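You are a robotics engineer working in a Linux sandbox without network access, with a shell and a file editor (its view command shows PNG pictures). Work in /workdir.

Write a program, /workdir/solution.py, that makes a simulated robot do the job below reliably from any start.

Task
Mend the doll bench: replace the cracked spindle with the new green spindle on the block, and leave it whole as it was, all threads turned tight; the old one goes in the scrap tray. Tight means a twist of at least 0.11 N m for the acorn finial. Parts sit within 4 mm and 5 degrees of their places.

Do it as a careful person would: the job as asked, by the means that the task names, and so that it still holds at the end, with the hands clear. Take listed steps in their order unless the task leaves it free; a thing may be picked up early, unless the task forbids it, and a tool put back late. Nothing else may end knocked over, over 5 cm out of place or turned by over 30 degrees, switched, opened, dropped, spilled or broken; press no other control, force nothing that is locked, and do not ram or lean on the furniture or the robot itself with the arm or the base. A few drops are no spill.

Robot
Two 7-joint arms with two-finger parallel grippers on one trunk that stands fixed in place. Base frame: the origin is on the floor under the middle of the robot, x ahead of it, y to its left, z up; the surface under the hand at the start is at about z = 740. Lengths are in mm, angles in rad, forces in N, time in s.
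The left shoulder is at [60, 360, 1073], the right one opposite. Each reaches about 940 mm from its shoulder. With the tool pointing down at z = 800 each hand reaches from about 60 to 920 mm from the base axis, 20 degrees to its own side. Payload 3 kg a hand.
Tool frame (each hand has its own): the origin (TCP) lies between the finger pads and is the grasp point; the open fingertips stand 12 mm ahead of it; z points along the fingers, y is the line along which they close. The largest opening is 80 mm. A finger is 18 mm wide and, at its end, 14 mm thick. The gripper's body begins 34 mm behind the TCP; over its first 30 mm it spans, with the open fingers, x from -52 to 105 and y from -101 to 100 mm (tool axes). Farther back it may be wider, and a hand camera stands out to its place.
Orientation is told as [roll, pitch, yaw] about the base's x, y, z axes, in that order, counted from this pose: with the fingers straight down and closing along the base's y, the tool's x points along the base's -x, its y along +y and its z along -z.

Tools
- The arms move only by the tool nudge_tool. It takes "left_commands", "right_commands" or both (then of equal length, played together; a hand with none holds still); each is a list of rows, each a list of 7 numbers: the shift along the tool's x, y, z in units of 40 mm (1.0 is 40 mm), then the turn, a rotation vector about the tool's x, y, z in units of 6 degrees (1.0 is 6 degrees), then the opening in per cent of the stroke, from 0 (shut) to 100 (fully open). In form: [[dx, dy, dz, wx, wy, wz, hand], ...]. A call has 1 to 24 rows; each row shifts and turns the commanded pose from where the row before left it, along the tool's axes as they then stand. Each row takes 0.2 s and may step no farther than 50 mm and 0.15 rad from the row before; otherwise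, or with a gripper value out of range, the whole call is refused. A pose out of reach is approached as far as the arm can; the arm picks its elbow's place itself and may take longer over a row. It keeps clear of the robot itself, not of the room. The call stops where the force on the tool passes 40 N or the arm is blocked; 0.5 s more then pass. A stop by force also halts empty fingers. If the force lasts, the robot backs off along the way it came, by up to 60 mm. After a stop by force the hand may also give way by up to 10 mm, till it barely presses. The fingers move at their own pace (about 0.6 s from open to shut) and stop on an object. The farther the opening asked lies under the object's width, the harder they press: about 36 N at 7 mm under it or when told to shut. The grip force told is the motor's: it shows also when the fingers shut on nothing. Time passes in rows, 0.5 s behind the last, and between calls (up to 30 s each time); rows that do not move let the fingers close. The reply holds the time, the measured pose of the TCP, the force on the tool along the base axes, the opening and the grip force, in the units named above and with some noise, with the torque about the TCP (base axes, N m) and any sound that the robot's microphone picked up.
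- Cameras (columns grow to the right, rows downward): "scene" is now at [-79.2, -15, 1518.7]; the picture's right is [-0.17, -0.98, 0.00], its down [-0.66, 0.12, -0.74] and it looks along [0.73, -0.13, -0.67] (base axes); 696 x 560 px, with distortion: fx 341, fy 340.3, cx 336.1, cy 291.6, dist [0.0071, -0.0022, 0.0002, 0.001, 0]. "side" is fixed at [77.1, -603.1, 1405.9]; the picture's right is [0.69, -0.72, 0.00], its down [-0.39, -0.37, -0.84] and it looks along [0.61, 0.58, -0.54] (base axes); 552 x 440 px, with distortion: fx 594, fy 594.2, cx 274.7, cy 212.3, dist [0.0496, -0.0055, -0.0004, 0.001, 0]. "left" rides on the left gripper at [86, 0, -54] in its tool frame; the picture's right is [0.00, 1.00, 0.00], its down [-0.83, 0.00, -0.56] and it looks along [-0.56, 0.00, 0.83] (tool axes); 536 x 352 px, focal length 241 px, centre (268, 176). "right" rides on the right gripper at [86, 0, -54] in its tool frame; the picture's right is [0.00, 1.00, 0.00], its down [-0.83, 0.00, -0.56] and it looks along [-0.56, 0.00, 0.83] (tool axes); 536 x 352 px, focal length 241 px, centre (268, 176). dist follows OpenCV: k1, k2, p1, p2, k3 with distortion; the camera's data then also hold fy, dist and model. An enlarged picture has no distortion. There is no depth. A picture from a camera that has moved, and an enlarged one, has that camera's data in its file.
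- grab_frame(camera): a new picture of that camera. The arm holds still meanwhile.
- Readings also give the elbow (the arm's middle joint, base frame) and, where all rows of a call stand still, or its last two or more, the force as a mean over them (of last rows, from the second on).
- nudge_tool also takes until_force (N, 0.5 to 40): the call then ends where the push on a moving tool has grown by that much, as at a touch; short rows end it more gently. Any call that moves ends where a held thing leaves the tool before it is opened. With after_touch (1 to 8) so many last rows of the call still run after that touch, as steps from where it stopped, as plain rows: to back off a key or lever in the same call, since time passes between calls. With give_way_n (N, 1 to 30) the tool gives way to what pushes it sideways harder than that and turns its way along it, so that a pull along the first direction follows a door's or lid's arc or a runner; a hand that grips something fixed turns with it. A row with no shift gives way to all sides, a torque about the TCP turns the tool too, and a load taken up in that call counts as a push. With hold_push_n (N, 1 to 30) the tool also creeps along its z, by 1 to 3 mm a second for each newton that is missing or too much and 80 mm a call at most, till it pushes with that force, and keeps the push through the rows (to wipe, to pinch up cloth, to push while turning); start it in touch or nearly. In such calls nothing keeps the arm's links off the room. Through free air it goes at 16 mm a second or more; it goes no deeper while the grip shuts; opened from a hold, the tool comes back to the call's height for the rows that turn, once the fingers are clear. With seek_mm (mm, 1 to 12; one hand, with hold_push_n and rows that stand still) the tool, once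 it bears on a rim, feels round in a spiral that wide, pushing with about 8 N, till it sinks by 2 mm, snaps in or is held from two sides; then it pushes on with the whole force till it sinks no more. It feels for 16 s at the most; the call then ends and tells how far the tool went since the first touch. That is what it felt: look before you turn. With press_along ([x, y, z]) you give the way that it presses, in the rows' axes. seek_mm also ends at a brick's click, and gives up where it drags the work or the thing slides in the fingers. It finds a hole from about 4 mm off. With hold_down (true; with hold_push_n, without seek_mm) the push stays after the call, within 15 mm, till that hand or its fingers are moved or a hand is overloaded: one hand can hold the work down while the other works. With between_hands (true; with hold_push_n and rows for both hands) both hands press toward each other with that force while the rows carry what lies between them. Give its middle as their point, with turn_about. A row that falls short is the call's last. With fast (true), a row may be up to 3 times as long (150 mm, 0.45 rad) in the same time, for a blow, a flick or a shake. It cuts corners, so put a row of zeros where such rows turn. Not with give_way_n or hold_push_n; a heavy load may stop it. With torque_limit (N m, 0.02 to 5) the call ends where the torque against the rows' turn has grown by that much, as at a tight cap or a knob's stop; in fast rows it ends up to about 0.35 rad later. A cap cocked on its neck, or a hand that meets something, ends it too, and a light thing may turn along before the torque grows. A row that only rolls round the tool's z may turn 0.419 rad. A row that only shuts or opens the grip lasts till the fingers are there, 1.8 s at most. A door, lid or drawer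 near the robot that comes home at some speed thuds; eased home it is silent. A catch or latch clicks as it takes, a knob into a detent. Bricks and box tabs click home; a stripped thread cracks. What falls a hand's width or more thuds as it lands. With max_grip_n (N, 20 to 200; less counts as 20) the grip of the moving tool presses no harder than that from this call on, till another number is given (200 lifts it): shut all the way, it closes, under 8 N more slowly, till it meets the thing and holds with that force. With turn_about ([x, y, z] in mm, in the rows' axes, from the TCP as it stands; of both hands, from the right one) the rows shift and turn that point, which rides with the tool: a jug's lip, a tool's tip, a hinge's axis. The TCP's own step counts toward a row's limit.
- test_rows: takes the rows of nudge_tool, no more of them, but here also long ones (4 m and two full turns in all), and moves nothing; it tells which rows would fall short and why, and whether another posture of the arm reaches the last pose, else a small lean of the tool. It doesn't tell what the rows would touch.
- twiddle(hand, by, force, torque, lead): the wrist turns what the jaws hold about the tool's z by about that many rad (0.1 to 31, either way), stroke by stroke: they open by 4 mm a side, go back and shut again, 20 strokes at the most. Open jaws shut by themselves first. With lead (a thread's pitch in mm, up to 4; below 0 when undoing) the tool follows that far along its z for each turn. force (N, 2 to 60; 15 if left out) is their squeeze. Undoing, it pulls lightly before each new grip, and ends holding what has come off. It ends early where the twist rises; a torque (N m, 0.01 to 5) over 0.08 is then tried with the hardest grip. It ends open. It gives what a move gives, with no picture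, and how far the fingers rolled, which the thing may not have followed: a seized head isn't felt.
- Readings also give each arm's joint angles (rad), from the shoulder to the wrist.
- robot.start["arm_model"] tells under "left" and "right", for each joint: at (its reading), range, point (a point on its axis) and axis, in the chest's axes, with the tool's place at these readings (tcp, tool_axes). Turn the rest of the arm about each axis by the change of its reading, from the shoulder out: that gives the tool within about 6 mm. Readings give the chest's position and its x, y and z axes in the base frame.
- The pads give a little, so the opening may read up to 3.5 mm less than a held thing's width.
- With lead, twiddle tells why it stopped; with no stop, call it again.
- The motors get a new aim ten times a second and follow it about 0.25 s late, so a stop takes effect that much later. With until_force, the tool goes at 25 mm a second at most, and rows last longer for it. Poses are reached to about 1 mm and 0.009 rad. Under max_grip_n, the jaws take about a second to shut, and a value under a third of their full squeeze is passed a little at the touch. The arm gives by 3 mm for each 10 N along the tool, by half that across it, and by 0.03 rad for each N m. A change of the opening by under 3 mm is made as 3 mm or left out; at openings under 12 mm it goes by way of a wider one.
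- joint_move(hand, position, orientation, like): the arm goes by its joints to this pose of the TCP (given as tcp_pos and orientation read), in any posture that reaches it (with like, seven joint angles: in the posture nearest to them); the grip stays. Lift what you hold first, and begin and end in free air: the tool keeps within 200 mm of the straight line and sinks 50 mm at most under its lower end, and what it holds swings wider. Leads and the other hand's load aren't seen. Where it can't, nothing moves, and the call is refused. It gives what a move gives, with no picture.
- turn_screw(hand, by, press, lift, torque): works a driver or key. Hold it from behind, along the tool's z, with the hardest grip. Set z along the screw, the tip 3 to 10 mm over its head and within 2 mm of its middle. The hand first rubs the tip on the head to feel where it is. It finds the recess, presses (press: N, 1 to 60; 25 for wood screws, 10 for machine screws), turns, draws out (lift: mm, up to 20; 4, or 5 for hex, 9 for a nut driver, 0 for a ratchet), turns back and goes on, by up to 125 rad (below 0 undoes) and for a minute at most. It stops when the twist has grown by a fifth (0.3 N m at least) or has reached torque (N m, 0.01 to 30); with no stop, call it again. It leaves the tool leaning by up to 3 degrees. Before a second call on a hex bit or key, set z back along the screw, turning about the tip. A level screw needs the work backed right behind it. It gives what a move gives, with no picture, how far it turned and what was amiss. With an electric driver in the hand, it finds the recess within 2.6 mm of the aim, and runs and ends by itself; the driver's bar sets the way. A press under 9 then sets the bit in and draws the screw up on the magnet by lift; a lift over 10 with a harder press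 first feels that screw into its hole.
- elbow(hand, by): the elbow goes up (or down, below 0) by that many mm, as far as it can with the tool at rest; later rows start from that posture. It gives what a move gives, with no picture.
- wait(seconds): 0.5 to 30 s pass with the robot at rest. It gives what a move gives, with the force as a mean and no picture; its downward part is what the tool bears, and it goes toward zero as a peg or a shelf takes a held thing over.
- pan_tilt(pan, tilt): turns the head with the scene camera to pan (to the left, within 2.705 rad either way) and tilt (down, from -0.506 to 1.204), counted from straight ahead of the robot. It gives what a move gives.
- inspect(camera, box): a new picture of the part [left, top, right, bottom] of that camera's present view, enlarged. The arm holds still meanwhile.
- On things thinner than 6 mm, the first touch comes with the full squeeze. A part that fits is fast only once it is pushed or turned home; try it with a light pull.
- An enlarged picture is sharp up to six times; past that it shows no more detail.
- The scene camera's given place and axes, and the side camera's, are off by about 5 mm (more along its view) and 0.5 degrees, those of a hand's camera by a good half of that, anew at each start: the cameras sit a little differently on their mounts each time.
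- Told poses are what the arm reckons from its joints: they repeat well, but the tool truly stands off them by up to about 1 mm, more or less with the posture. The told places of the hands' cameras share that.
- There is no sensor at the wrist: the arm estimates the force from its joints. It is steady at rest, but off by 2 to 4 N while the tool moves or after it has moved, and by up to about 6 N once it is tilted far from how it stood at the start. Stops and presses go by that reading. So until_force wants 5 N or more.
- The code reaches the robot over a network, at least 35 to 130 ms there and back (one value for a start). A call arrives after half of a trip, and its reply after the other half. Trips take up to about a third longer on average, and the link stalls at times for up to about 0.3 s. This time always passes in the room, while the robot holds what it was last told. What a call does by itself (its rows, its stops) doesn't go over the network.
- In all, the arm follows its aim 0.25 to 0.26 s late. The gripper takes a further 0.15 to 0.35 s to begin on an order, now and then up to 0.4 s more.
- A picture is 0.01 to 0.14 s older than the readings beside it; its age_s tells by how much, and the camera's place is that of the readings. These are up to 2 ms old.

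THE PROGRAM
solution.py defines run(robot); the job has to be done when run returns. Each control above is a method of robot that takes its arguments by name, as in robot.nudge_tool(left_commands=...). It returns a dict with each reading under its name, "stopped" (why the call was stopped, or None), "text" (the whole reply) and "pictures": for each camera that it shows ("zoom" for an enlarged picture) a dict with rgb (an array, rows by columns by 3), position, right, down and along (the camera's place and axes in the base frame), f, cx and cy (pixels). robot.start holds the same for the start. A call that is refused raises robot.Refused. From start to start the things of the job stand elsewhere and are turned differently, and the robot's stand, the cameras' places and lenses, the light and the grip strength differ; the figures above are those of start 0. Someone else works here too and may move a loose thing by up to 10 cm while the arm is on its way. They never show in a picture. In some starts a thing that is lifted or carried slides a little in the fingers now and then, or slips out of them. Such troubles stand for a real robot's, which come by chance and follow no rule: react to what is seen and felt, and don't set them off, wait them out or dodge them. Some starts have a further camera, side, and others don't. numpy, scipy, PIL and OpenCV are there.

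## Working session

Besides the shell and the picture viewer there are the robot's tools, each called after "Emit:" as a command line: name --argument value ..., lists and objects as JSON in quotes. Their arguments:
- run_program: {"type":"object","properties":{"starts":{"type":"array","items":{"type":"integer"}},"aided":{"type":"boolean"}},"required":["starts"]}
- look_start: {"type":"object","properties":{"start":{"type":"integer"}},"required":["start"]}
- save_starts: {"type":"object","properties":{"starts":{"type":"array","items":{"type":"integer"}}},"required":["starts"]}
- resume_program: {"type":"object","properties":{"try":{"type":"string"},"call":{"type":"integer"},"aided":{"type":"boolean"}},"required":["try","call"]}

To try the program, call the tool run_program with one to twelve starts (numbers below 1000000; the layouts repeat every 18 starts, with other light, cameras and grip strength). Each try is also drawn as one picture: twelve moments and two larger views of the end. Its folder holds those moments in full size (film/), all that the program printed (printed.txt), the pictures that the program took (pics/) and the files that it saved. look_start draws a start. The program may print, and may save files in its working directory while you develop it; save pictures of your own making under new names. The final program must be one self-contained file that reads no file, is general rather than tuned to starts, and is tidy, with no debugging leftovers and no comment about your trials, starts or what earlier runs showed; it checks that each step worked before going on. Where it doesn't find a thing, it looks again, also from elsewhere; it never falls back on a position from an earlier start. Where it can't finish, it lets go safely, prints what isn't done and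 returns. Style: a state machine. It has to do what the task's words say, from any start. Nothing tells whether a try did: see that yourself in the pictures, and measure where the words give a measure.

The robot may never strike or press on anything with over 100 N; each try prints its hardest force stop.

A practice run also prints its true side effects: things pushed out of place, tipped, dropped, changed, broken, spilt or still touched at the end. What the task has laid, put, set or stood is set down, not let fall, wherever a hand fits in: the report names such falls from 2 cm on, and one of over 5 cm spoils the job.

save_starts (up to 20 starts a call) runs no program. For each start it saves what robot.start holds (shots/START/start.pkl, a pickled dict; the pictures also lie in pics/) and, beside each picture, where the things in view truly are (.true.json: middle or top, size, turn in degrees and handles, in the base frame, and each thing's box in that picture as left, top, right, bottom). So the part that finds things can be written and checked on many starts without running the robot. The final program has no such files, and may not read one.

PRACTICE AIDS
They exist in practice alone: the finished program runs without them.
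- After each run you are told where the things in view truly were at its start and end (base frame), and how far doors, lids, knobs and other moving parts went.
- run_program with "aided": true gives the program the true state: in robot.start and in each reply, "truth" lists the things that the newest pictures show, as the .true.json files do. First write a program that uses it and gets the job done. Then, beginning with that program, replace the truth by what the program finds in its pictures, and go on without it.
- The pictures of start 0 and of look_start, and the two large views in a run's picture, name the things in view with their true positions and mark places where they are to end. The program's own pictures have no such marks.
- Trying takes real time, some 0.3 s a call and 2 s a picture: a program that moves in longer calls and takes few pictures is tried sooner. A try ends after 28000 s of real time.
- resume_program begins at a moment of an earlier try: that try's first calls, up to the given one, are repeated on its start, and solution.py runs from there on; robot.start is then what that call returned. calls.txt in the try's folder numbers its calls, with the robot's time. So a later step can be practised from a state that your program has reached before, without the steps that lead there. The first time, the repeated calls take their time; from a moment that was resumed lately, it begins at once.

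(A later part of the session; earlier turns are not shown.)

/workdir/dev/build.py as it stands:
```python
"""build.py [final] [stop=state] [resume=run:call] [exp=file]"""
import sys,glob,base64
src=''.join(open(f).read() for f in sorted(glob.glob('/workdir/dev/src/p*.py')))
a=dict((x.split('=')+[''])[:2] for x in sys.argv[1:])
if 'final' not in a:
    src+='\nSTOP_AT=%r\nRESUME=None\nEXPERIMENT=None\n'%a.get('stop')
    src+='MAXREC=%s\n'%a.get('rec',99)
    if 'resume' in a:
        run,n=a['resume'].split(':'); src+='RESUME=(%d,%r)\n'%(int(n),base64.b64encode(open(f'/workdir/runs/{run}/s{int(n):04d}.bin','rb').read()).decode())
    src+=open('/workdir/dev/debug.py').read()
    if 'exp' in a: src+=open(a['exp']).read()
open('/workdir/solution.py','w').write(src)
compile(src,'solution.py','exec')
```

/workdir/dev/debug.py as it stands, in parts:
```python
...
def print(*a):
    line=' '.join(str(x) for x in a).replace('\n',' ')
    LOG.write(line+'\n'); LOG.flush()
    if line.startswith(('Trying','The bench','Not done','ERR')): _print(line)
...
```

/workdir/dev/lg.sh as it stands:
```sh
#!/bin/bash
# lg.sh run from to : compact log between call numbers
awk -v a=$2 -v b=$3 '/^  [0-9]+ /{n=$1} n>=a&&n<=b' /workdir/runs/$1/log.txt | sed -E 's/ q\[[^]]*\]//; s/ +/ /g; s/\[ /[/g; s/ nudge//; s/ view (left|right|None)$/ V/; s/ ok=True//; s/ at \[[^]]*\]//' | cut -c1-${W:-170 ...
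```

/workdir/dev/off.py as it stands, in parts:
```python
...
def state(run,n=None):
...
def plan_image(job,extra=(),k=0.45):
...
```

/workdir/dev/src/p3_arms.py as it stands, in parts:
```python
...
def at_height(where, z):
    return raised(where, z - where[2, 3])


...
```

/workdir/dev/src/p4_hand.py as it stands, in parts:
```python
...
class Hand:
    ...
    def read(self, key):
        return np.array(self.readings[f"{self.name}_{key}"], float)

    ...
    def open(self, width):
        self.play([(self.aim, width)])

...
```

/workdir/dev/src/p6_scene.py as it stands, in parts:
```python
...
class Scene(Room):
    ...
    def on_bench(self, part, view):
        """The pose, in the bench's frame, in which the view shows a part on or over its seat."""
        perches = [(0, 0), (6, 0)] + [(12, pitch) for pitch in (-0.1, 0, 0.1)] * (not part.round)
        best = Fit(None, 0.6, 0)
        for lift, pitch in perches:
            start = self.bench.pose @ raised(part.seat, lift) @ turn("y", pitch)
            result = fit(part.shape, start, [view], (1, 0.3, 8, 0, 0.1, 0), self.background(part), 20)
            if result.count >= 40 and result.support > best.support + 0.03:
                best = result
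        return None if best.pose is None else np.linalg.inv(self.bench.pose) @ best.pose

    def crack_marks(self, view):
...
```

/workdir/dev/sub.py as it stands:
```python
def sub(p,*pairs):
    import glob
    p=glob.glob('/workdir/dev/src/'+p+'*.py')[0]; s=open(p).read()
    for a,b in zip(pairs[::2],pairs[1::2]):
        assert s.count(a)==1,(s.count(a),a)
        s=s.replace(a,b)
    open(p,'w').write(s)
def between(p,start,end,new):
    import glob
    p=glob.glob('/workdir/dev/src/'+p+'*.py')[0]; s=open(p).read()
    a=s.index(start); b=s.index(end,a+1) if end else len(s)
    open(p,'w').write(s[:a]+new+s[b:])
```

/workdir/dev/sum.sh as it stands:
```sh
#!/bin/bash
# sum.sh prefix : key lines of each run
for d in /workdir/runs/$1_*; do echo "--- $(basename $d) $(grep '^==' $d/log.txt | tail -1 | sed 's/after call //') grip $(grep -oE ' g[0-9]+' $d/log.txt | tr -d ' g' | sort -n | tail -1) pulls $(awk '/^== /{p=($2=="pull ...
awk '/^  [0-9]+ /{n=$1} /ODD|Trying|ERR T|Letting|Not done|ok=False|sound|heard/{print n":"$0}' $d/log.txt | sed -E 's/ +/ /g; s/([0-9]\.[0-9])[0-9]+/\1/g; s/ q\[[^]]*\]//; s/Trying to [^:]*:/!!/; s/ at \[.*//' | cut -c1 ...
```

```bash
cd /workdir; W=150 dev/lg.sh 038_start1011 294 383 | grep -v ' V$' | awk 'NR<8 || NR>20' | head -90
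```

```text
 misfit finial 0.6 [-0.02 0.08 -0.02] 1.0
== build after call 294 t=533.1 cpu=4
== tighten after call 294 t=533.1 cpu=4
 295 l t535 n4 [610.2,78.3,945.2] e[0.6,-0.4,0.2] y-70.9 t-64.1 F[0.8,0.7,1.5] Tz-0.34 w23.9 g0.1 
 track bench s0.95 n201 moved [0.04 0.25 0. ] 0.03 ERR [-0.03 -0.7 ] -0.23
 297 l t537 n5 [622.4,40.5,844.8] e[-0.5,-0.2,-0.2] y-70.9 t-64.1 F[-0.2,3.9,2.1] Tz-0.22 w23.9 g0.0 
 298 l t539 n4 [636.3,2.9,844.7] e[0.1,-0.0,-0.3] y-70.7 t-64.1 F[0.6,3.8,1.3] Tz-0.36 w23.9 g0.1 
 312 r t582 n15 [711.1,-35.0,955.7] e[0.1,-0.8,-0.3] y-70.7 t0.1 F[0.1,-2.0,2.6] Tz-0.09 w22.5 g15.9 
 313 r t586 n14 [710.5,-34.9,956.2] e[-0.5,-0.7,0.2] y-131.0 t0.0 F[-1.1,-0.1,1.0] Tz-0.18 w30.4 g0.0 
 314 r t590 n15 [711.0,-34.6,956.0] e[0.0,-0.4,0.0] y-70.7 t-0.3 F[1.7,0.2,1.5] Tz0.0 w22.9 g15.9 
 315 r t594 n14 [710.6,-34.3,956.3] e[-0.4,-0.1,0.3] y-131.1 t-0.1 F[-1.0,-1.5,2.5] Tz-0.07 w29.8 g0.1 
 316 r t598 n15 [711.1,-34.7,955.9] e[0.1,-0.5,-0.1] y-70.6 t0.0 F[1.4,-0.2,1.2] Tz-0.15 w22.5 g15.7 
 317 r t602 n14 [710.6,-34.3,956.4] e[-0.4,-0.1,0.4] y-130.9 t-0.1 F[-2.2,-0.3,1.6] Tz-0.09 w30.4 g0.0 
 318 r t606 n15 [711.0,-34.7,956.2] e[0.0,-0.5,0.2] y-70.5 t-0.1 F[1.6,0.9,0.8] Tz-0.06 w22.3 g14.5 
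 319 r t610 n14 [710.1,-34.1,956.5] e[-0.9,0.1,0.5] y-130.7 t-0.1 F[-0.3,-1.3,1.6] Tz-0.15 w30.2 g0.0 
 320 r t614 n15 [710.7,-34.0,956.8] e[-0.3,0.2,0.8] y-70.7 t-0.0 F[-0.4,0.3,1.7] Tz-0.08 w22.7 g13.8 
 321 r t618 n14 [710.8,-34.8,956.1] e[-0.2,-0.6,0.1] y-130.9 t-0.1 F[-1.0,0.3,0.6] Tz0.03 w30.7 g0.0 
 322 r t622 n15 [710.9,-34.0,956.9] e[-0.1,0.2,0.9] y-70.7 t0.0 F[0.3,-0.5,4.1] Tz0.01 w22.7 g16.0 
 323 r t626 n14 [711.0,-34.4,955.6] e[0.0,-0.2,-0.4] y-130.9 t-0.1 F[-0.4,-0.1,2.3] Tz-0.08 w30.7 g0.0 
 324 r t628 n4 [710.1,-34.1,1010.7] e[-0.9,0.1,-0.3] y-131.2 t-0.1 F[-0.8,0.4,0.3] Tz-0.1 w30.7 g0.0 
 325 r t630 n5 [710.6,-34.8,1009.7] e[-0.4,-0.6,-0.3] y-160.3 t-0.1 F[-1.1,-0.9,1.7] Tz-0.04 w33.6 g0.0 
 track bench s0.94 n251 moved [-0.12 -0.08 0. ] 0.03 ERR [-0.38 -0.59] 0.03
 327 r t636 n24 [711.1,-35.2,1010.0] e[0.1,-1.2,0.0] y19.6 t-0.0 F[-2.1,-0.8,1.5] Tz-0.07 w33.6 g0.0 
 328 r t639 n11 [710.8,-34.4,948.7] e[-0.2,-0.4,0.7] y52.5 t0.1 F[-0.8,0.2,0.8] Tz-0.1 w33.6 g0.0 
 329 r t640 n2 [710.8,-34.5,948.7] e[-0.2,-0.5,0.7] y52.5 t0.1 F[-0.9,0.1,0.8] Tz-0.09 w33.6 g0.0 
 330 r t641 n2 [711.2,-34.3,949.1] e[0.2,-0.3,1.1] y53.0 t-0.0 F[-1.1,0.8,0.9] Tz-0.12 w22.9 g26.9 
 331 r t644 n11 [711.6,-34.4,948.3] e[0.6,-0.4,0.3] y-12.9 t0.1 F[0.3,-0.3,2.3] Tz-0.05 w22.3 g27.3 
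 332 r t645 n1 [710.7,-34.4,948.8] e[-0.3,-0.4,0.8] y-13.4 t-0.0 F[-0.9,-0.7,2.8] Tz-0.15 w33.2 g0.0 
 333 r t648 n11 [711.2,-34.5,948.3] e[0.2,-0.5,0.3] y52.7 t0.2 F[-2.2,0.7,1.2] Tz-0.18 w33.2 g0.1 
 334 r t649 n2 [711.0,-34.7,948.9] e[-0.0,-0.7,0.9] y52.7 t0.2 F[-3.3,-1.0,2.6] Tz-0.11 w22.9 g27.0 
 335 r t650 n11 [711.0,-34.7,948.6] e[-0.0,-0.7,0.6] y49.0 t0.3 F[-4.4,-1.1,1.4] Tz-0.13 w22.9 g27.1 stopped in row 2 (right hand): the torque grew by
 336 r t652 n1 [711.5,-34.5,949.0] e[0.5,0.2,0.4] y49.0 t0.3 F[-1.4,0.1,0.6] Tz-0.11 w33.8 g0.1 
 337 r t653 n5 [710.7,-34.2,1010.9] e[-0.3,0.5,0.3] y49.0 t0.2 F[-1.4,-0.1,0.8] Tz-0.01 w33.8 g0.0 
 338 r t655 n6 [545.6,-94.0,1015.6] e[0.3,-0.8,-0.4] y19.6 t-0.1 F[0.1,0.5,1.2] Tz-0.19 w33.8 g0.1 
 track bench s0.92 n237 moved [-0.15 -0.22 0. ] 0.11 ERR [-0.53 -0.81] 0.14
 340 r t661 n24 [545.2,-93.1,1016.3] e[-0.2,-0.0,0.3] y-160.0 t-0.0 F[0.1,-1.0,1.3] Tz-0.1 w33.8 g0.1 
 341 r t663 n8 [545.6,-93.0,956.1] e[0.2,0.1,0.1] y-160.0 t-0.0 F[-0.3,0.3,3.4] Tz-0.07 w30.9 g0.1 
 342 r t664 n3 [545.3,-93.3,955.7] e[-0.1,-0.2,-0.3] y-130.0 t0.1 F[-0.5,1.5,1.3] Tz-0.14 w30.9 g0.1 
 343 r t668 n15 [545.0,-93.3,955.2] e[-0.4,-0.2,-0.8] y-69.6 t-0.1 F[-0.8,-1.1,1.2] Tz0.06 w22.3 g15.9 
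 344 r t672 n14 [545.3,-92.9,955.8] e[-0.1,0.2,-0.2] y-129.9 t-0.0 F[-0.7,-1.5,1.7] Tz-0.16 w30.2 g0.0 
 345 r t676 n15 [545.3,-93.5,955.1] e[-0.1,-0.4,-0.9] y-69.4 t-0.2 F[-2.3,-1.4,1.3] Tz-0.09 w22.7 g16.0 
 346 r t680 n14 [545.6,-93.0,956.2] e[0.2,0.1,0.2] y-129.8 t-0.0 F[-0.7,-0.6,1.3] Tz0.02 w30.7 g0.0 
 347 r t684 n15 [545.2,-93.7,955.4] e[-0.2,-0.6,-0.6] y-69.5 t0.0 F[-2.6,-1.0,2.0] Tz0.0 w23.1 g16.2 
 348 r t687 n14 [545.1,-93.4,956.0] e[-0.3,-0.3,0.0] y-129.6 t0.3 F[-0.6,-0.1,2.3] Tz-0.13 w30.0 g0.0 
 349 r t691 n15 [545.2,-93.5,955.5] e[-0.2,-0.4,-0.5] y-69.3 t-0.1 F[-3.1,-1.3,1.3] Tz-0.04 w22.5 g15.9 
 350 r t695 n14 [546.1,-92.9,955.8] e[0.7,0.2,-0.2] y-129.4 t-0.1 F[-1.1,-0.2,2.2] Tz0.0 w30.4 g0.0 
 351 r t699 n15 [545.3,-93.6,955.3] e[-0.1,-0.5,-0.7] y-69.5 t0.0 F[-3.3,-1.3,1.2] Tz-0.17 w22.5 g15.5 
 352 r t703 n14 [545.1,-93.4,956.1] e[-0.3,-0.3,0.1] y-129.8 t0.3 F[-0.4,-1.0,2.5] Tz-0.15 w30.4 g0.1 
 353 r t707 n15 [545.2,-93.4,955.4] e[-0.2,-0.3,-0.6] y-69.4 t0.1 F[-2.9,-1.9,1.7] Tz-0.14 w23.1 g15.6 
 354 r t711 n14 [545.1,-93.1,955.5] e[-0.3,-0.0,-0.5] y-129.7 t0.3 F[0.1,0.4,1.2] Tz-0.04 w30.0 g0.1 
 355 r t715 n15 [545.2,-93.5,955.3] e[-0.2,-0.4,-0.7] y-69.5 t0.1 F[-4.0,0.3,1.5] Tz-0.04 w22.5 g15.8 
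 356 r t719 n14 [545.0,-93.1,955.5] e[-0.4,-0.0,-0.5] y-129.4 t0.2 F[-0.2,0.5,0.8] Tz-0.05 w30.4 g0.1 
 357 r t724 n15 [544.7,-92.9,956.2] e[-0.7,0.2,0.2] y-69.5 t0.0 F[-2.8,-2.5,4.3] Tz-0.23 w22.3 g15.4 
 358 r t727 n14 [545.7,-93.2,955.9] e[0.3,-0.1,-0.1] y-130.0 t-0.0 F[-1.1,-1.0,1.6] Tz-0.1 w30.2 g0.1 
 359 r t731 n15 [545.3,-94.1,956.0] e[-0.1,-1.0,0.0] y-69.5 t-0.1 F[-3.0,-3.9,2.4] Tz-0.05 w22.7 g14.3 
 360 r t735 n14 [545.3,-93.2,956.2] e[-0.1,-0.1,0.2] y-129.6 t-0.1 F[-0.5,0.0,1.5] Tz-0.06 w30.7 g0.1 
 361 r t736 n4 [545.1,-93.2,1011.2] e[-0.3,-0.1,0.2] y-130.1 t0.1 F[-0.6,-0.9,1.1] Tz-0.12 w30.7 g0.0 
 362 r t742 n24 [545.7,-93.3,1010.3] e[0.3,-0.2,0.2] y43.0 t0.0 F[0.2,-0.5,2.4] Tz-0.01 w33.6 g0.3 
 363 r t743 n4 [545.3,-93.1,1010.3] e[-0.1,-0.0,0.3] y19.6 t-0.1 F[-0.5,-0.2,2.9] Tz-0.11 w33.6 g0.1 
 track bench s0.96 n242 moved [0.01 0.13 0. ] 0.11 ERR [-0.55 -0.79] 0.14
 365 r t749 n24 [545.4,-93.7,1011.3] e[-0.1,-0.3,1.3] y-160.1 t0.3 F[-0.3,0.5,1.8] Tz-0.13 w33.6 g0.1 
 366 r t750 n2 [546.0,-93.5,1009.7] e[0.5,-0.1,-0.3] y-160.2 t-0.2 F[-0.2,0.2,2.4] Tz-0.18 w33.6 g0.1 
 367 r t753 n11 [544.7,-92.8,947.7] e[-0.8,0.6,-0.3] y-127.0 t-0.2 F[-0.8,-0.1,2.0] Tz-0.09 w33.6 g0.2 
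 368 r t754 n2 [544.7,-92.9,947.8] e[-0.8,0.5,-0.2] y-127.0 t-0.2 F[-0.6,-0.2,2.3] Tz-0.07 w33.6 g0.1 
 369 r t755 n2 [545.8,-93.3,948.1] e[0.3,0.1,0.1] y-127.0 t-0.1 F[-0.1,-2.8,1.4] Tz-0.01 w22.9 g27.4 
 370 r t758 n11 [545.4,-94.1,947.6] e[-0.1,-0.7,-0.4] y-193.0 t-0.3 F[-1.4,-3.8,2.1] Tz0.01 w22.3 g27.3 
 371 r t759 n1 [545.6,-92.9,947.8] e[0.1,0.5,-0.2] y-193.0 t-0.4 F[-1.4,-0.8,2.3] Tz-0.12 w33.4 g0.2 
 372 r t762 n11 [545.4,-92.6,947.5] e[-0.1,0.8,-0.5] y-127.2 t-0.2 F[-1.6,0.0,2.9] Tz0.05 w33.4 g0.0 
 373 r t764 n2 [545.7,-93.7,947.8] e[0.2,-0.3,-0.2] y-127.3 t-0.2 F[0.6,-1.8,3.1] Tz-0.07 w23.1 g27.8 
 374 r t765 n11 [546.0,-93.6,947.7] e[0.5,-0.2,-0.3] y-142.3 t-0.2 F[0.2,-0.1,1.6] Tz-0.18 w22.3 g27.2 stopped in row 3 (right hand): the torque grew 
 375 r t766 n1 [546.1,-93.3,947.5] e[0.1,0.3,-0.2] y-142.3 t-0.1 F[-0.6,0.0,1.8] Tz-0.04 w33.2 g0.0 
 376 r t768 n5 [546.1,-93.6,1009.5] e[0.1,0.0,-0.2] y-142.3 t-0.1 F[-1.4,0.3,0.5] Tz-0.1 w33.2 g0.0 
== inspect after call 376 t=767.9 cpu=5
 track bench s0.92 n180 moved [0.23 0.26 0. ] -0.06 ERR [-0.32 -0.53] 0.08
 378 l t770 n4 [636.7,3.3,833.0] e[-0.5,1.6,-11.7] y-70.5 t-63.9 F[0.7,1.7,1.4] Tz-0.32 w23.9 g0.1 
 379 l t771 n3 [636.6,1.2,844.7] e[-0.6,-0.5,0.0] y-71.0 t-65.4 F[2.4,2.1,0.9] Tz-0.32 w23.9 g0.2 
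 380 l t772 n4 [622.1,40.2,845.2] e[-0.4,-0.3,0.2] y-70.3 t-64.0 F[1.7,3.0,3.2] Tz-0.3 w23.9 g0.0 
 381 l t774 n5 [608.4,78.1,944.8] e[-0.5,0.0,-0.2] y-70.3 t-64.0 F[2.3,3.8,0.4] Tz-0.52 w23.9 g0.0 
 382 l t775 n4 [555.3,138.3,989.2] e[0.0,-0.2,-0.8] y-70.2 t-42.0 F[2.5,0.5,0.8] Tz-0.23 w79.6 g0.0 
 misfit new spindle 4.5 [0.13 0.05 -4.49] 0.0
 misfit rail 0.1 [-0.01 -0.03 0.01] 0.0
 misfit crest board 0.3 [-0.13 0.18 -0.1 ] -0.0
 misfit finial 0.6 [-0.17 0.08 0.19] 0.7
 misfit finial 0.8 [0.21 0.09 -0.17] -0.9
== turn_back after call 383 t=775.4 cpu=6
```

View /workdir/runs/038_start1011/film.png

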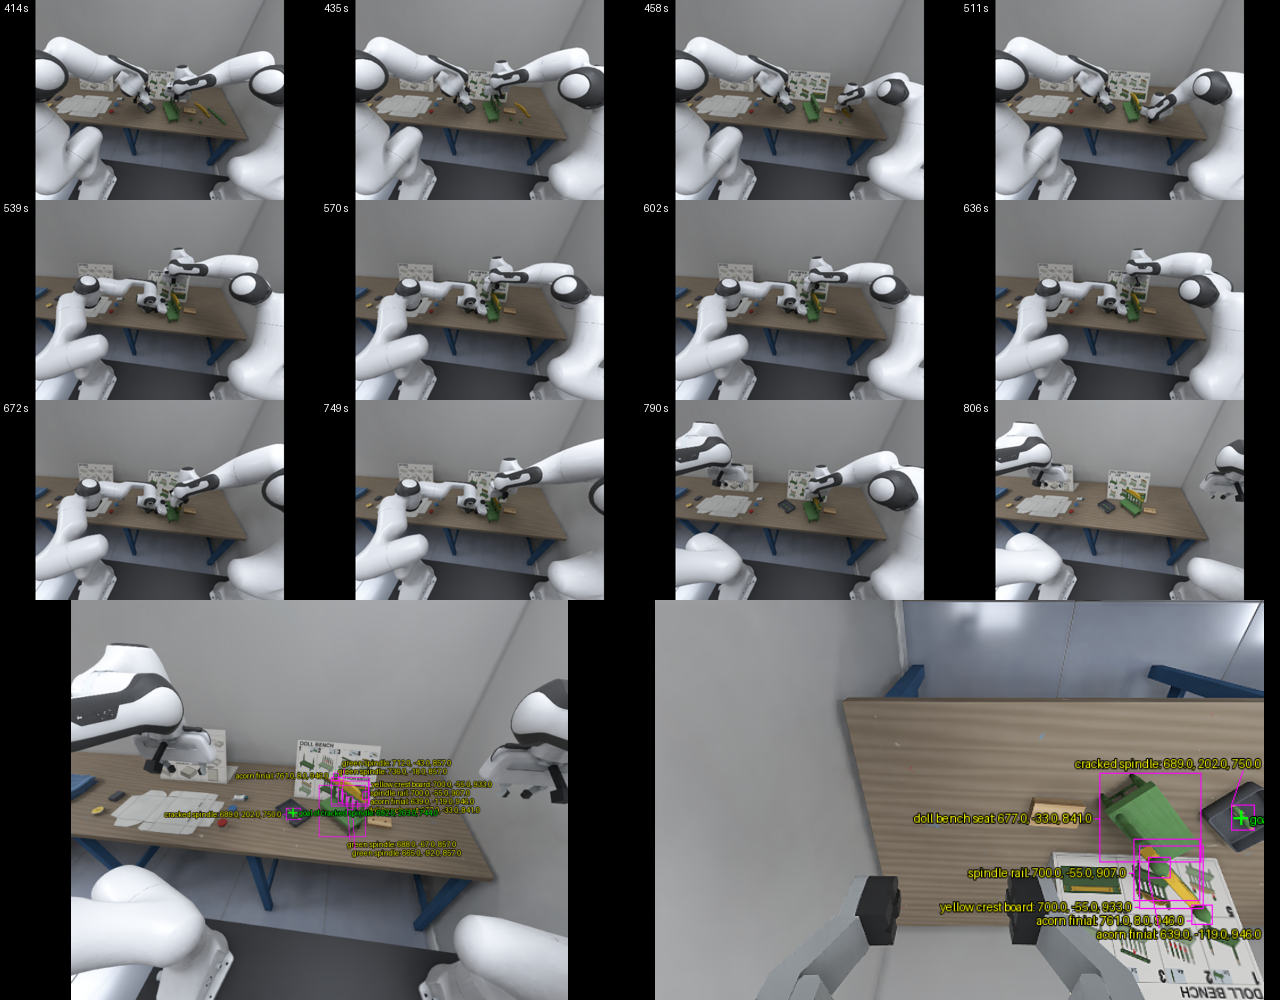

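```bash
cd /workdir; cat > /tmp/e1.py <<'EOF'
exec(open('/workdir/dev/sub.py').read())
sub('p6','''        return None if best.pose is None else np.linalg.inv(self.bench.pose) @ best.pose
''','''        if best.pose is None:
            return None
        rest = np.linalg.inv(self.bench.pose) @ best.pose
        return at_height(rest, max(rest[2, 3], part.seat[2, 3]))
''')
EOF
python3 /tmp/e1.py; python3 dev/build.py rec=3
```

```text
(no output)
```

Emit:
run_program --starts '[1012,1013,1014,1015]' --aided true

```text
start 1012: the program ran to its end; ended at 416 s after 203 calls; force stops 4, the hardest at 57 N; side effects: doll seat is still touched; doll rail is still touched; picture: runs/039_start1012/film.png
truly, at the start (base frame, mm): doll bench seat middle [595.0, -128.0, 841.0], turned -34.0 degrees; green spindle middle [571.0, -73.0, 857.0], turned -34.0 degrees; green spindle middle [599.0, -92.0, 857.0], turned -34.0 degrees; green spindle middle [539.0, -293.0, 806.0], turned -78.0 degrees; green spindle middle [655.0, -130.0, 857.0], turned -34.0 degrees; spindle rail middle [613.0, -101.0, 907.0], turned -34.0 degrees; yellow crest board middle [613.0, -101.0, 933.0], turned -34.0 degrees; acorn finial middle [541.0, -52.0, 946.0], turned -34.0 degrees; acorn finial middle [686.0, -151.0, 946.0], turned -34.0 degrees; cracked spindle middle [627.0, -111.0, 857.0], turned -34.0 degrees; doll scrap top [571.0, 107.0, 744.0], turned 154.0 degrees; block middle [545.0, -320.0, 752.0], turned -78.0 degrees; scrap tray middle [571.0, 107.0, 756.0], turned 154.0 degrees; leaflet middle [910.0, -135.0, 873.0], turned -95.0 degrees
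truly, at the end (base frame, mm): doll bench seat middle [613.0, -107.0, 841.0], turned 170.0 degrees; green spindle middle [658.0, -148.0, 857.0], turned 170.0 degrees; green spindle middle [625.0, -142.0, 857.0], turned 170.0 degrees; green spindle middle [539.0, -293.0, 806.0], turned -78.0 degrees; green spindle middle [558.0, -131.0, 857.0], turned 170.0 degrees; spindle rail middle [608.0, -139.0, 907.0], turned 170.0 degrees; yellow crest board middle [640.0, -460.0, 760.0], turned 180.0 degrees; acorn finial middle [680.0, -300.0, 756.0], turned 120.0 degrees; acorn finial middle [659.0, -381.0, 756.0], turned 159.0 degrees; cracked spindle middle [591.0, -136.0, 857.0], turned 170.0 degrees; doll scrap top [571.0, 107.0, 744.0], turned 154.0 degrees; block middle [545.0, -320.0, 752.0], turned -78.0 degrees; scrap tray middle [571.0, 107.0, 756.0], turned 154.0 degrees; leaflet middle [910.0, -135.0, 873.0], turned -95.0 degrees
Trying to take off the finials, the crest board and the rail: the right hand was stopped: stopped in row 6 (right hand): the held thing left the tool; the commanded pose is now the measured one.
Trying to pull out the cracked spindle: the right hand was stopped: stopped in row 5 (right hand): the force on the tool passed its limit at 57 N (the readings are from after the stop); the commanded pose is now the measured one.
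Trying to pull out the cracked spindle: the right hand was stopped: stopped in row 5 (right hand): the force on the tool passed its limit at 50 N (the readings are from after the stop); the commanded pose is now the measured one.
Trying to pull out the cracked spindle: the right hand was stopped: stopped in row 3 (right hand): the force on the tool passed its limit at 40 N (the readings are from after the stop); the commanded pose is now the measured one.

start 1013: the program ran to its end; ended at 506 s after 253 calls; force stops 1, the hardest at 40 N; side effects: doll rail is still touched; picture: runs/039_start1013/film.png
truly, at the start (base frame, mm): doll bench seat middle [617.0, -216.0, 841.0], turned -71.0 degrees; green spindle middle [631.0, -157.0, 857.0], turned -71.0 degrees; green spindle middle [642.0, -190.0, 857.0], turned -71.0 degrees; green spindle middle [737.0, -410.0, 806.0], turned -95.0 degrees; green spindle middle [665.0, -254.0, 857.0], turned -71.0 degrees; spindle rail middle [648.0, -206.0, 907.0], turned -71.0 degrees; yellow crest board middle [648.0, -206.0, 933.0], turned -71.0 degrees; acorn finial middle [619.0, -122.0, 946.0], turned -71.0 degrees; acorn finial middle [677.0, -289.0, 946.0], turned -71.0 degrees; cracked spindle middle [654.0, -222.0, 857.0], turned -71.0 degrees; doll scrap top [810.0, -184.0, 744.0], turned -82.0 degrees
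truly, at the end (base frame, mm): doll bench seat middle [599.0, -237.0, 841.0], turned -179.0 degrees; green spindle middle [650.0, -269.0, 857.0], turned -179.0 degrees; green spindle middle [616.0, -270.0, 857.0], turned -179.0 degrees; green spindle middle [583.0, -269.0, 857.0], turned -139.0 degrees; green spindle middle [548.0, -271.0, 857.0], turned -179.0 degrees; spindle rail middle [600.0, -59.0, 771.0], turned 120.0 degrees; yellow crest board middle [740.0, -579.0, 760.0], turned -150.0 degrees; acorn finial middle [640.0, -460.0, 756.0], turned 125.0 degrees; acorn finial middle [640.0, -539.0, 756.0], turned 104.0 degrees; cracked spindle middle [796.0, -188.0, 750.0], turned 164.0 degrees; doll scrap top [808.0, -190.0, 744.0], turned -82.0 degrees; scrap tray middle [808.0, -190.0, 756.0], turned -82.0 degrees; block middle [735.0, -437.0, 752.0], turned -95.0 degrees; leaflet middle [1002.0, -177.0, 873.0], turned -88.0 degrees
Trying to take off the finials, the crest board and the rail: there is no place to put down the rail.
Trying to pull out the cracked spindle: the left hand was stopped: out of reach.
Trying to fit the new spindle, the rail, the crest board and the finials: the right hand has no room at [601. -59. 754.].
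Trying to fit the new spindle, the rail, the crest board and the finials: the left hand was stopped: out of reach.

start 1014: the program ran to its end; ended at 788 s after 400 calls; force stops 0; side effects: none; picture: runs/039_start1014/film.png
truly, at the start (base frame, mm): doll bench seat middle [648.0, -252.0, 841.0], turned -39.0 degrees; green spindle middle [629.0, -194.0, 857.0], turned -39.0 degrees; green spindle middle [655.0, -216.0, 857.0], turned -39.0 degrees; green spindle middle [698.0, -437.0, 806.0], turned -51.0 degrees; green spindle middle [708.0, -259.0, 857.0], turned -39.0 degrees; spindle rail middle [668.0, -226.0, 907.0], turned -39.0 degrees; yellow crest board middle [668.0, -226.0, 933.0], turned -39.0 degrees; acorn finial middle [600.0, -171.0, 946.0], turned -39.0 degrees; acorn finial middle [736.0, -282.0, 946.0], turned -39.0 degrees; cracked spindle middle [681.0, -237.0, 857.0], turned -39.0 degrees; doll scrap top [654.0, -20.0, 744.0], turned -91.0 degrees; scrap tray middle [654.0, -20.0, 756.0], turned -91.0 degrees
truly, at the end (base frame, mm): doll bench seat middle [645.0, -250.0, 841.0], turned -40.0 degrees; green spindle middle [626.0, -192.0, 857.0], turned -40.0 degrees; green spindle middle [652.0, -214.0, 857.0], turned -40.0 degrees; green spindle middle [678.0, -235.0, 857.0], turned 171.0 degrees; green spindle middle [705.0, -257.0, 857.0], turned -40.0 degrees; spindle rail middle [665.0, -225.0, 907.0], turned -40.0 degrees; yellow crest board middle [666.0, -225.0, 933.0], turned -40.0 degrees; acorn finial middle [598.0, -169.0, 946.0], turned 113.0 degrees; acorn finial middle [733.0, -281.0, 946.0], turned -107.0 degrees; cracked spindle middle [653.0, -17.0, 750.0], turned -4.0 degrees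; doll scrap top [655.0, -14.0, 744.0], turned -91.0 degrees
The bench is mended.

start 1015: the program ran to its end; ended at 492 s after 252 calls; force stops 0; side effects: doll rail is still touched; picture: runs/039_start1015/film.png
truly, at the start (base frame, mm): doll bench seat middle [722.0, -269.0, 841.0], turned -151.0 degrees; green spindle middle [782.0, -273.0, 857.0], turned -151.0 degrees; green spindle middle [752.0, -289.0, 857.0], turned -151.0 degrees; green spindle middle [748.0, -467.0, 806.0], turned -119.0 degrees; green spindle middle [693.0, -322.0, 857.0], turned -151.0 degrees; spindle rail middle [738.0, -298.0, 907.0], turned -151.0 degrees; yellow crest board middle [738.0, -298.0, 933.0], turned -151.0 degrees; acorn finial middle [814.0, -255.0, 946.0], turned -151.0 degrees; acorn finial middle [661.0, -341.0, 946.0], turned -151.0 degrees; cracked spindle middle [723.0, -306.0, 857.0], turned -151.0 degrees; doll scrap top [734.0, -28.0, 744.0], turned 171.0 degrees
truly, at the end (base frame, mm): doll bench seat middle [623.0, -269.0, 841.0], turned -179.0 degrees; green spindle middle [675.0, -301.0, 857.0], turned -179.0 degrees; green spindle middle [641.0, -301.0, 857.0], turned -179.0 degrees; green spindle middle [606.0, -302.0, 857.0], turned -141.0 degrees; green spindle middle [573.0, -302.0, 857.0], turned -179.0 degrees; spindle rail middle [579.0, -80.0, 771.0], turned -90.0 degrees; yellow crest board middle [800.0, -560.0, 760.0], turned -120.0 degrees; acorn finial middle [641.0, -500.0, 756.0], turned 94.0 degrees; acorn finial middle [621.0, -581.0, 756.0], turned 156.0 degrees; cracked spindle middle [736.0, -28.0, 750.0], turned -101.0 degrees; doll scrap top [739.0, -28.0, 744.0], turned 171.0 degrees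; scrap tray middle [739.0, -28.0, 756.0], turned 171.0 degrees; leaflet middle [989.0, -236.0, 873.0], turned -80.0 degrees; block middle [734.0, -491.0, 752.0], turned -119.0 degrees
Trying to take off the finials, the crest board and the rail: there is no place to put down the rail.
Trying to pull out the cracked spindle: the left hand was stopped: out of reach.
Trying to fit the new spindle, the rail, the crest board and the finials: the right hand has no room at [581. -80. 754.].
Trying to fit the new spindle, the rail, the crest board and the finials: the left hand was stopped: out of reach.
```

```bash
cd /workdir; N=12 dev/sum.sh 039
```

```text
--- 039_start1012 == recover 203 t=415.7 cpu=10 grip 29 pulls 0 misfits 
141:!! the right hand was stopped: stopped in row 6 (right hand): the held thing left the tool; the commanded pose is now the measured one.
151: ODD rail held=False believed [ 608. -139. 746.] truth spindle rail [608,-139,907] 170/0
162:!! the right hand was stopped: stopped in row 5 (right hand): the force on the tool passed its limit at 57 N (the readings are from afte
182:!! the right hand was stopped: stopped in row 5 (right hand): the force on the tool passed its limit at 50 N (the readings are from afte
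203:!! the right hand was stopped: stopped in row 3 (right hand): the force on the tool passed its limit at 40 N (the readings are from afte
--- 039_start1013 == recover 253 t=505.9 cpu=14 grip 23 pulls 1 misfits 1.6 
9: ODD block held=False believed [ 736. -444. 752.] truth block [735,-437,752] -95/0
145:!! there is no place to put down the rail.
166:!! the left hand was stopped: out of reach.
237:!! the right hand has no room
253:!! the left hand was stopped: out of reach.
--- 039_start1014 == leave 398 t=782.6 cpu=14 grip 43 pulls 1 misfits 2.5 0.3 0.3 0.2 0.2 0.5 0.3 0.2 0.1 0.1 
--- 039_start1015 == recover 252 t=491.5 cpu=13 grip 27 pulls 1 misfits 0.6 
136:!! there is no place to put down the rail.
156:!! the left hand was stopped: out of reach.
235:!! the right hand has no room
252:!! the left hand was stopped: out of reach.
```

```bash
cd /workdir; W=190 dev/lg.sh 039_start1012 133 153 | grep -v ' V$'
```

```text
 133 r t307 n2 [640.4,-461.1,825.8] e[0.0,-0.8,-0.1] y-0.2 t-0.7 F[1.0,-0.9,0.0] Tz-0.25 w31.3 g0.1 
 track crest board s0.91 n317 moved [0.76 0. 0. ] -0.32 ERR [-0.76 -0. 0. ] yellow crest [640,-460,760] 180/0
== take_apart after call 134 t=306.8 cpu=8
 135 r t310 n10 [608.1,-140.2,978.4] e[-0.7,-1.0,1.4] y-9.9 t0.1 F[0.0,-0.5,0.8] Tz-0.13 w38.4 g0.1 
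 136 r t311 n2 [608.8,-139.4,976.7] e[-0.0,-0.2,-0.3] y-9.9 t0.1 F[-0.4,-1.0,0.7] Tz-0.16 w38.4 g0.0 
 track bench s0.64 n191 moved [1.28 0.02 0. ] -0.02 ERR [0.37 -0.09] -0.17
 138 r t313 n7 [607.6,-139.2,915.3] e[0.0,-0.2,0.3] y-9.9 t0.1 F[-1.7,-0.9,2.4] Tz0.03 w38.4 g0.0 
 139 r t314 n2 [608.0,-139.1,914.8] e[0.4,-0.1,-0.2] y-9.9 t0.0 F[-0.5,-1.2,1.6] Tz-0.06 w21.1 g28.9 
 140 r t316 n4 [607.6,-139.1,919.6] e[0.0,-0.1,-0.4] y-9.9 t0.0 F[0.0,-0.6,0.4] Tz-0.15 w21.1 g29.3 
 141 r t317 n10 [607.7,-139.3,945.4] e[0.1,-0.3,-17.6] y-9.8 t-0.0 F[-0.6,-0.4,0.6] Tz-0.37 w0.0 g20.8 stopped in row 6 (right hand): the held thing left the tool; the commanded pose is now 
Trying to take off the finials, the crest board and the rail: the right hand was stopped: stopped in row 6 (right hand): the held thing left the tool; the commanded pose is now the measured 
== recover after call 141 t=317.1 cpu=8
 142 r t318 n1 [607.9,-139.5,945.4] e[0.2,-0.2,0.0] y-9.8 t-0.0 F[0.3,-0.1,-0.4] Tz0.05 w23.9 g0.0 
 143 r t320 n7 [607.8,-139.6,994.9] e[0.1,-0.3,-0.5] y-9.9 t0.0 F[-0.5,0.0,1.1] Tz-0.1 w23.9 g0.0 
 144 l t322 n4 [647.6,-84.9,829.9] e[-2.9,1.6,-15.7] y-99.8 t-64.0 F[0.1,0.8,-0.4] Tz-0.13 w23.9 g0.0 
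 145 l t323 n3 [650.2,-85.7,846.6] e[-0.3,0.8,1.0] y-99.8 t-64.8 F[0.2,-0.1,0.2] Tz-0.18 w23.9 g0.1 
 146 l t324 n4 [654.5,-44.7,845.3] e[0.2,1.0,0.3] y-99.8 t-64.0 F[0.5,-1.0,1.1] Tz-0.17 w23.9 g0.0 
 147 l t326 n5 [660.7,-5.8,945.8] e[-0.5,0.4,0.8] y-99.8 t-64.0 F[0.3,-0.1,1.3] Tz-0.19 w23.9 g0.1 
 148 l t331 n22 [518.8,250.6,1199.3] e[-1.2,0.6,-0.7] y-0.1 t-0.3 F[-1.5,-0.4,0.3] Tz0.08 w80.0 g0.1 
 149 l t332 n2 [520.3,250.2,1199.7] e[0.3,0.2,-0.3] y-0.2 t0.2 F[-0.7,-1.8,1.3] Tz0.13 w80.0 g0.0 
 150 r t334 n7 [520.5,-250.2,1199.4] e[0.5,-0.2,-0.6] y-0.2 t0.0 F[-0.1,0.2,1.1] Tz-0.05 w79.7 g0.0 
 ODD rail held=False believed [608. -139. 746.] truth spindle rail [608,-139,907] 170/0
 track bench s0.78 n446 moved [0.02 0.26 0. ] 0.25 ERR [0.23 0.14] 0.06
 track rail s0.86 n74 moved [14.61 12.07 0. ] -0.15 ERR [11.15 -22.9 -95. ] doll bench s [613,-107,841] 170/0
 track crest board s0.95 n227 moved [-0.58 1.93 0. ] -0.05 ERR [-0.19 -1.93 0. ] yellow crest [640,-460,760] 180/0
 track finial s0.62 n63 moved [1.21 0.69 0. ] 0.00 ERR [-1.23 -0.84 -0.7 ] acorn finial [680,-300,756] 120/0
 track finial s1.00 n41 moved [-1.69 -0.42 0. ] 0.00 ERR [-1.65 -0.79 -0.7 ] acorn finial [659,-381,756] 159/0
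 track tray s0.97 n495 moved [0.07 0.37 0. ] 0.31 ERR [-41.39 214.77 -85. ] doll bench s [613,-107,841] 170/0
 track block s0.88 n272 moved [-1.05 -1.81 0. ] -0.36 ERR [5.75 -28.01 -54. ] green spindl [539,-293,806] -78/0
== take_apart after call 153 t=333.9 cpu=9
== pull after call 153 t=333.9 cpu=9
```

```bash
cd /workdir; W=190 dev/lg.sh 039_start1013 143 168 | grep -v ' V$' | grep -v track; grep -E '^  (16[2-6]|25[0-3]) ' runs/039_start1013/log.txt | cut -c1-420
```

```text
 143 r t333 n2 [599.5,-270.2,914.8] e[0.3,-0.4,-0.2] y0.6 t-0.1 F[0.2,-0.4,-0.1] Tz-0.06 w21.5 g23.0 
 144 r t334 n4 [600.0,-270.4,919.8] e[0.8,-0.6,-0.2] y0.7 t-0.1 F[0.4,-0.1,-0.5] Tz-0.19 w21.5 g23.1 
 145 r t337 n10 [600.2,-270.3,963.1] e[1.0,-0.5,0.1] y0.6 t-0.1 F[-0.5,0.7,-1.6] Tz-0.06 w21.5 g23.3 
Trying to take off the finials, the crest board and the rail: there is no place to put down the rail.
== recover after call 145 t=336.7 cpu=11
 146 r t339 n7 [599.9,-271.1,1012.7] e[-0.3,-0.8,-0.4] y0.6 t-0.1 F[-0.8,-0.3,-1.4] Tz-0.03 w21.5 g22.9 
 147 l t341 n4 [628.1,-209.4,829.3] e[-3.3,1.6,-15.5] y-89.6 t-64.2 F[-1.7,-1.9,4.6] Tz-0.08 w24.4 g0.0 
 148 l t342 n3 [631.9,-211.1,843.1] e[0.5,-0.1,-1.7] y-89.9 t-65.0 F[-1.8,-0.6,-0.4] Tz0.15 w24.4 g0.1 
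 149 l t343 n4 [628.5,-169.2,843.1] e[0.3,0.3,-1.9] y-89.8 t-63.9 F[-1.1,-0.9,0.2] Tz0.09 w24.4 g0.0 
 150 l t344 n2 [628.3,-169.2,845.1] e[0.1,0.3,0.1] y-89.3 t-63.9 F[-1.9,-0.5,-0.8] Tz0.07 w24.4 g0.0 
 151 l t346 n5 [627.5,-130.4,945.8] e[-0.3,-0.9,0.8] y-89.3 t-63.9 F[-2.8,-1.3,-0.6] Tz0.13 w24.4 g0.0 
 152 l t351 n21 [517.5,248.5,1201.9] e[-2.5,-1.5,1.9] y0.4 t0.1 F[-0.1,0.8,-0.7] Tz-0.2 w79.5 g0.0 
 153 l t352 n2 [520.0,249.4,1200.0] e[0.0,-0.6,0.0] y-0.2 t-0.3 F[-0.2,0.7,-1.4] Tz-0.02 w79.5 g0.0 
 154 r t354 n6 [520.3,-251.0,1199.3] e[0.3,-1.0,-0.7] y0.2 t-0.1 F[-1.0,-0.3,-1.3] Tz-0.01 w21.5 g22.8 
== take_apart after call 157 t=353.7 cpu=11
 158 r t360 n20 [600.3,-60.0,783.9] e[0.2,0.2,0.1] y-59.9 t0.2 F[-0.4,-0.4,-1.1] Tz-0.11 w21.1 g23.7 
 grip rail right s1.00 n191 shift [0. -0.02 2.69] pitch -0.0 foot [-0.01 -0.02 2.69] used=False ERR [-0.69 -0.24 -4.1 ] tilt 0
 160 r t362 n4 [600.0,-60.0,762.6] e[-0.1,0.2,0.8] y-59.9 t0.2 F[-1.2,0.0,-1.5] Tz0.1 w21.1 g22.8 
 161 r t363 n4 [600.2,-59.5,758.0] e[0.1,0.7,4.9] y-59.9 t0.2 F[-2.0,-0.9,5.9] Tz0.02 w21.1 g22.8 
 162 r t365 n1 [600.0,-59.6,757.9] e[-0.1,0.6,4.8] y-59.9 t0.2 F[-1.1,-0.9,-0.8] Tz0.04 w35.1 g0.2 
 163 r t366 n6 [599.6,-59.6,816.3] e[-0.5,0.6,1.2] y-59.9 t0.2 F[-0.2,0.0,-1.6] Tz-0.18 w35.1 g0.1 
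 164 r t368 n2 [600.4,-60.0,814.7] e[0.3,0.2,-0.4] y-59.9 t0.2 F[-0.8,-0.1,-1.0] Tz-0.12 w35.1 g0.1 
== take_apart after call 165 t=367.5 cpu=12
== pull after call 165 t=367.5 cpu=12
 166 l t373 n24 [596.3,-130.7,1168.0] e[-1.2,-1.6,77.3] y-89.8 t-63.9 F[-2.0,-2.8,0.6] Tz0.08 w23.7 g0.1 ['left hand out of reach,approached as far as the arm can: row 22 (row 22: the arm wo
Trying to pull out the cracked spindle: the left hand was stopped: out of reach.
== recover after call 166 t=372.9 cpu=12
 167 r t374 n1 [600.5,-60.4,814.6] e[0.0,0.0,-0.1] y-60.4 t0.2 F[-1.1,0.4,-1.3] Tz-0.15 w42.9 g0.0 
 168 r t375 n7 [600.5,-60.4,814.6] e[0.0,0.0,-50.1] y-60.4 t0.2 F[-1.1,0.3,-1.2] Tz-0.14 w42.9 g0.1 ['right hand out of reach,approached as far as the arm can: row 1 (row 1: the arm would me
  162 nudge r t365 n1 [600.0,-59.6,757.9] e[-0.1,0.6,4.8] y-59.9 t0.2 F[-1.1,-0.9,-0.8] Tz0.04 w35.1 g0.2 q[0.4,0.72,0.1,1.91,-0.13,0.52,1.64]  
  163 nudge r t366 n6 [599.6,-59.6,816.3] e[-0.5,0.6,1.2] y-59.9 t0.2 F[-0.2,0.0,-1.6] Tz-0.18 w35.1 g0.1 q[0.39,0.59,0.12,1.95,-0.11,0.61,1.62]  
  164 nudge r t368 n2 [600.4,-60.0,814.7] e[0.3,0.2,-0.4] y-59.9 t0.2 F[-0.8,-0.1,-1.0] Tz-0.12 w35.1 g0.1 q[0.39,0.59,0.12,1.95,-0.11,0.61,1.62]  
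  165 view right
  166 nudge l t373 n24 [596.3,-130.7,1168.0] e[-1.2,-1.6,77.3] y-89.8 t-63.9 F[-2.0,-2.8,0.6] Tz0.08 w23.7 g0.1 q[0.6,0.27,0.0,1.73,1.32,0.86,-1.76]  ['left hand out of reach,approached as far as the arm can: row 22 (row 22: the arm would meet the other arm; short by 5.0 mm and 0.0 rad)']
  250 nudge r t499 n7 [600.5,-59.6,754.5] e[0.6,-0.2,0.5] y-59.8 t-0.1 F[-0.3,-0.4,-0.8] Tz0.2 w37.7 g0.1 q[0.29,0.74,0.21,1.9,-0.28,0.53,1.74]  ['stops so far: 1,the hardest at 40 N']
  251 nudge r t500 n2 [600.4,-59.6,754.5] e[0.5,-0.2,0.5] y-60.2 t-0.1 F[-0.1,-0.4,-0.5] Tz0.19 w21.5 g22.6 q[0.29,0.74,0.21,1.9,-0.28,0.53,1.74]  ['stops so far: 1,the hardest at 40 N']
  252 nudge r t502 n7 [600.7,-59.6,779.6] e[0.8,-0.2,0.6] y-60.3 t-0.1 F[0.0,0.0,-1.4] Tz-0.16 w21.5 g23.1 q[0.28,0.68,0.22,1.92,-0.26,0.57,1.73]  ['stops so far: 1,the hardest at 40 N']
  253 nudge l t506 n18 [584.5,-7.9,1021.4] e[-12.1,47.1,31.4] y-89.3 t-21.6 F[-1.3,-1.2,1.1] Tz0.0 w79.9 g0.0 q[0.57,0.24,-0.01,1.95,0.45,0.8,-1.3]  ['left hand out of reach,approached as far as the arm can: row 15 (row 15: the arm would meet the other arm; short by 14.0 mm and 0.087 rad)','stops so far: 1,the hardest at 40 N']
```

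```bash
cd /workdir; cat dev/off.py; grep '^==' runs/039_start1013/log.txt | head -9; grep '^==' runs/039_start1015/log.txt | head -9
```

```text
exec(open('/workdir/dev/vt.py').read())
import builtins
_dbg=open('/workdir/dev/debug.py').read()
import zlib,base64
exec(_dbg[_dbg.index('def load(blob'):_dbg.index('def wrap(name')])
import re
def state(run,n=None):
    fs=sorted(glob.glob(f'/workdir/runs/{run}/s*.bin')); f=fs[-1] if n is None else f'/workdir/runs/{run}/s{n:04d}.bin'
    job=load(open(f,'rb').read(),None); n=int(f[-8:-4])
    rd=job.hands[0].readings
    for h in job.hands:
        ls=[l for l in open(f'/workdir/runs/{run}/log.txt') if re.match(r'  \d+ \w+ '+h.name[0]+' t',l) and int(l.split()[0])<=n]
        q=json.loads(re.search(r' q(\[.*?\])',ls[-1]).group(1))
        rd[h.name+'_joint angles']=q; rd[h.name+'_gripper_width']=float(re.search(r' w([\d.]+)',ls[-1]).group(1)); rd[h.name+'_tcp_pos']=h.aim[:3,3]
        rd[h.name+'_orientation']=Rotation.from_matrix(h.aim[:3,:3]*(-1,1,-1)).as_euler('xyz')
    return job
def first(s): return os.path.basename(glob.glob(f'/workdir/runs/01[678]_start{s}')[0])
def plan_image(job,extra=(),k=0.45):
    m=job.scene.map; x0,x1,y0,y1=330,1130,-700,500
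    im=np.zeros((int((x1-x0)*k),int((y1-y0)*k),3),np.uint8)
    X,Y=np.meshgrid(x1-np.arange(im.shape[0])/k,y1-np.arange(im.shape[1])/k,indexing='ij')
    i=np.clip(np.rint((X-250)/10).astype(int),0,99); j=np.clip(np.rint((Y+850)/10).astype(int),0,169)
    im[:]=np.where(m.top[i,j][...,None],(150,190,220),(60,60,60)); im[...,0]+=(m.heights[i,j]/280*190).astype(np.uint8)*(~m.top[i,j])
    def px(p): return np.rint(np.column_stack([(y1-p[:,1])*k,(x1-p[:,0])*k])).astype(np.int32)
    col={GREEN:(0,150,0),YELLOW:(0,230,230),GREY:(120,110,110),PALE:(200,230,250),PLAIN:(0,0,0),HIDDEN:(0,0,0)}
    for s in sorted(job.scene.solids(),key=lambda s:s.corners[:,2].max()): cv2.fillConvexPoly(im,cv2.convexHull(px(s.corners)),col[s.colour])
    for sol,c in extra:
        for s in sol: cv2.polylines(im,[cv2.convexHull(px(s.corners))],True,c,1)
    return im
def rec_view(run,n,job):
    r=pickle.load(open(f'/workdir/runs/{run}/v{n:04d}.pkl','rb')); p=dict(r['picture']); p['rgb']=cv2.imdecode(p['rgb'],1)
    cam=object.__new__(Camera); cam.error=r['error']; sc=job.scene
    v=View(cam,p,placed(finger_solids(r['fingers'][0]),r['fingers'][1]) if r['fingers'] else [],r['balls'])
    for t,(name,ps,base,rest) in zip(sc.things,r['things']): t.pose=ps; t.riders=[]
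    for t,(name,ps,base,rest) in zip(sc.things,r['things']):
        if isinstance(t,Part):
            t.base=None if base is None else sc.things[base]; t.rest=rest
            if t.base: t.base.riders.append(t)
    for h,(l,g,b,ps) in zip(job.hands,r['loads']):
        h.load=None if l is None else sc.things[l]; h.grip=g; h.bias=b; h.aim=ps
        h.readings[h.name+'_tcp_pos']=ps[:3,3]; h.readings[h.name+'_orientation']=Rotation.from_matrix(ps[:3,:3]*(-1,1,-1)).as_euler('xyz')
    return v,p['rgb'],r
== survey after call 0 t=0.0 cpu=0
== study after call 5 t=4.0 cpu=5
== turn_bench after call 17 t=30.9 cpu=5
== take_apart after call 28 t=51.5 cpu=7
== take_apart after call 79 t=183.1 cpu=8
== take_apart after call 122 t=299.8 cpu=9
== take_apart after call 138 t=325.0 cpu=10
== recover after call 145 t=336.7 cpu=11
== take_apart after call 157 t=353.7 cpu=11
== survey after call 0 t=0.0 cpu=0
== study after call 5 t=4.0 cpu=5
== turn_bench after call 14 t=23.1 cpu=6
== take_apart after call 24 t=37.9 cpu=6
== take_apart after call 74 t=165.3 cpu=7
== take_apart after call 117 t=274.7 cpu=8
== take_apart after call 130 t=295.9 cpu=9
== recover after call 136 t=307.6 cpu=9
== take_apart after call 148 t=324.2 cpu=10
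```

```bash
cd /workdir; mkdir -p pics; cat > /tmp/a.py <<'EOF'
exec(open('/workdir/dev/off.py').read())
ims=[]
for run,n in (('039_start1013',145),('039_start1015',136),('039_start1012',134),('039_start1014',None)):
    if n is None: n=int([l.split()[4] for l in open(f'/workdir/runs/{run}/log.txt') if l.startswith('== pull')][0])
    job=state(run,n); ims.append(plan_image(job,k=0.5))
    print(run,job.worker.arm.shoulder,job.holder.arm.shoulder)
cv2.imwrite('/workdir/pics/a.png',np.vstack([np.hstack(ims[:2]),np.hstack(ims[2:])]))
EOF
python3 /tmp/a.py
```

```text
039_start1013 [  60.  -360.1 1073.1] [  60.   359.9 1073.1]
039_start1015 [  60.1 -359.8 1072.9] [  60.1  360.2 1072.9]
039_start1012 [  60.03 -360.11 1073.  ] [  60.17  359.89 1073.  ]
039_start1014 [  60.3 -360.  1073. ] [  60.3  360.  1073. ]
```

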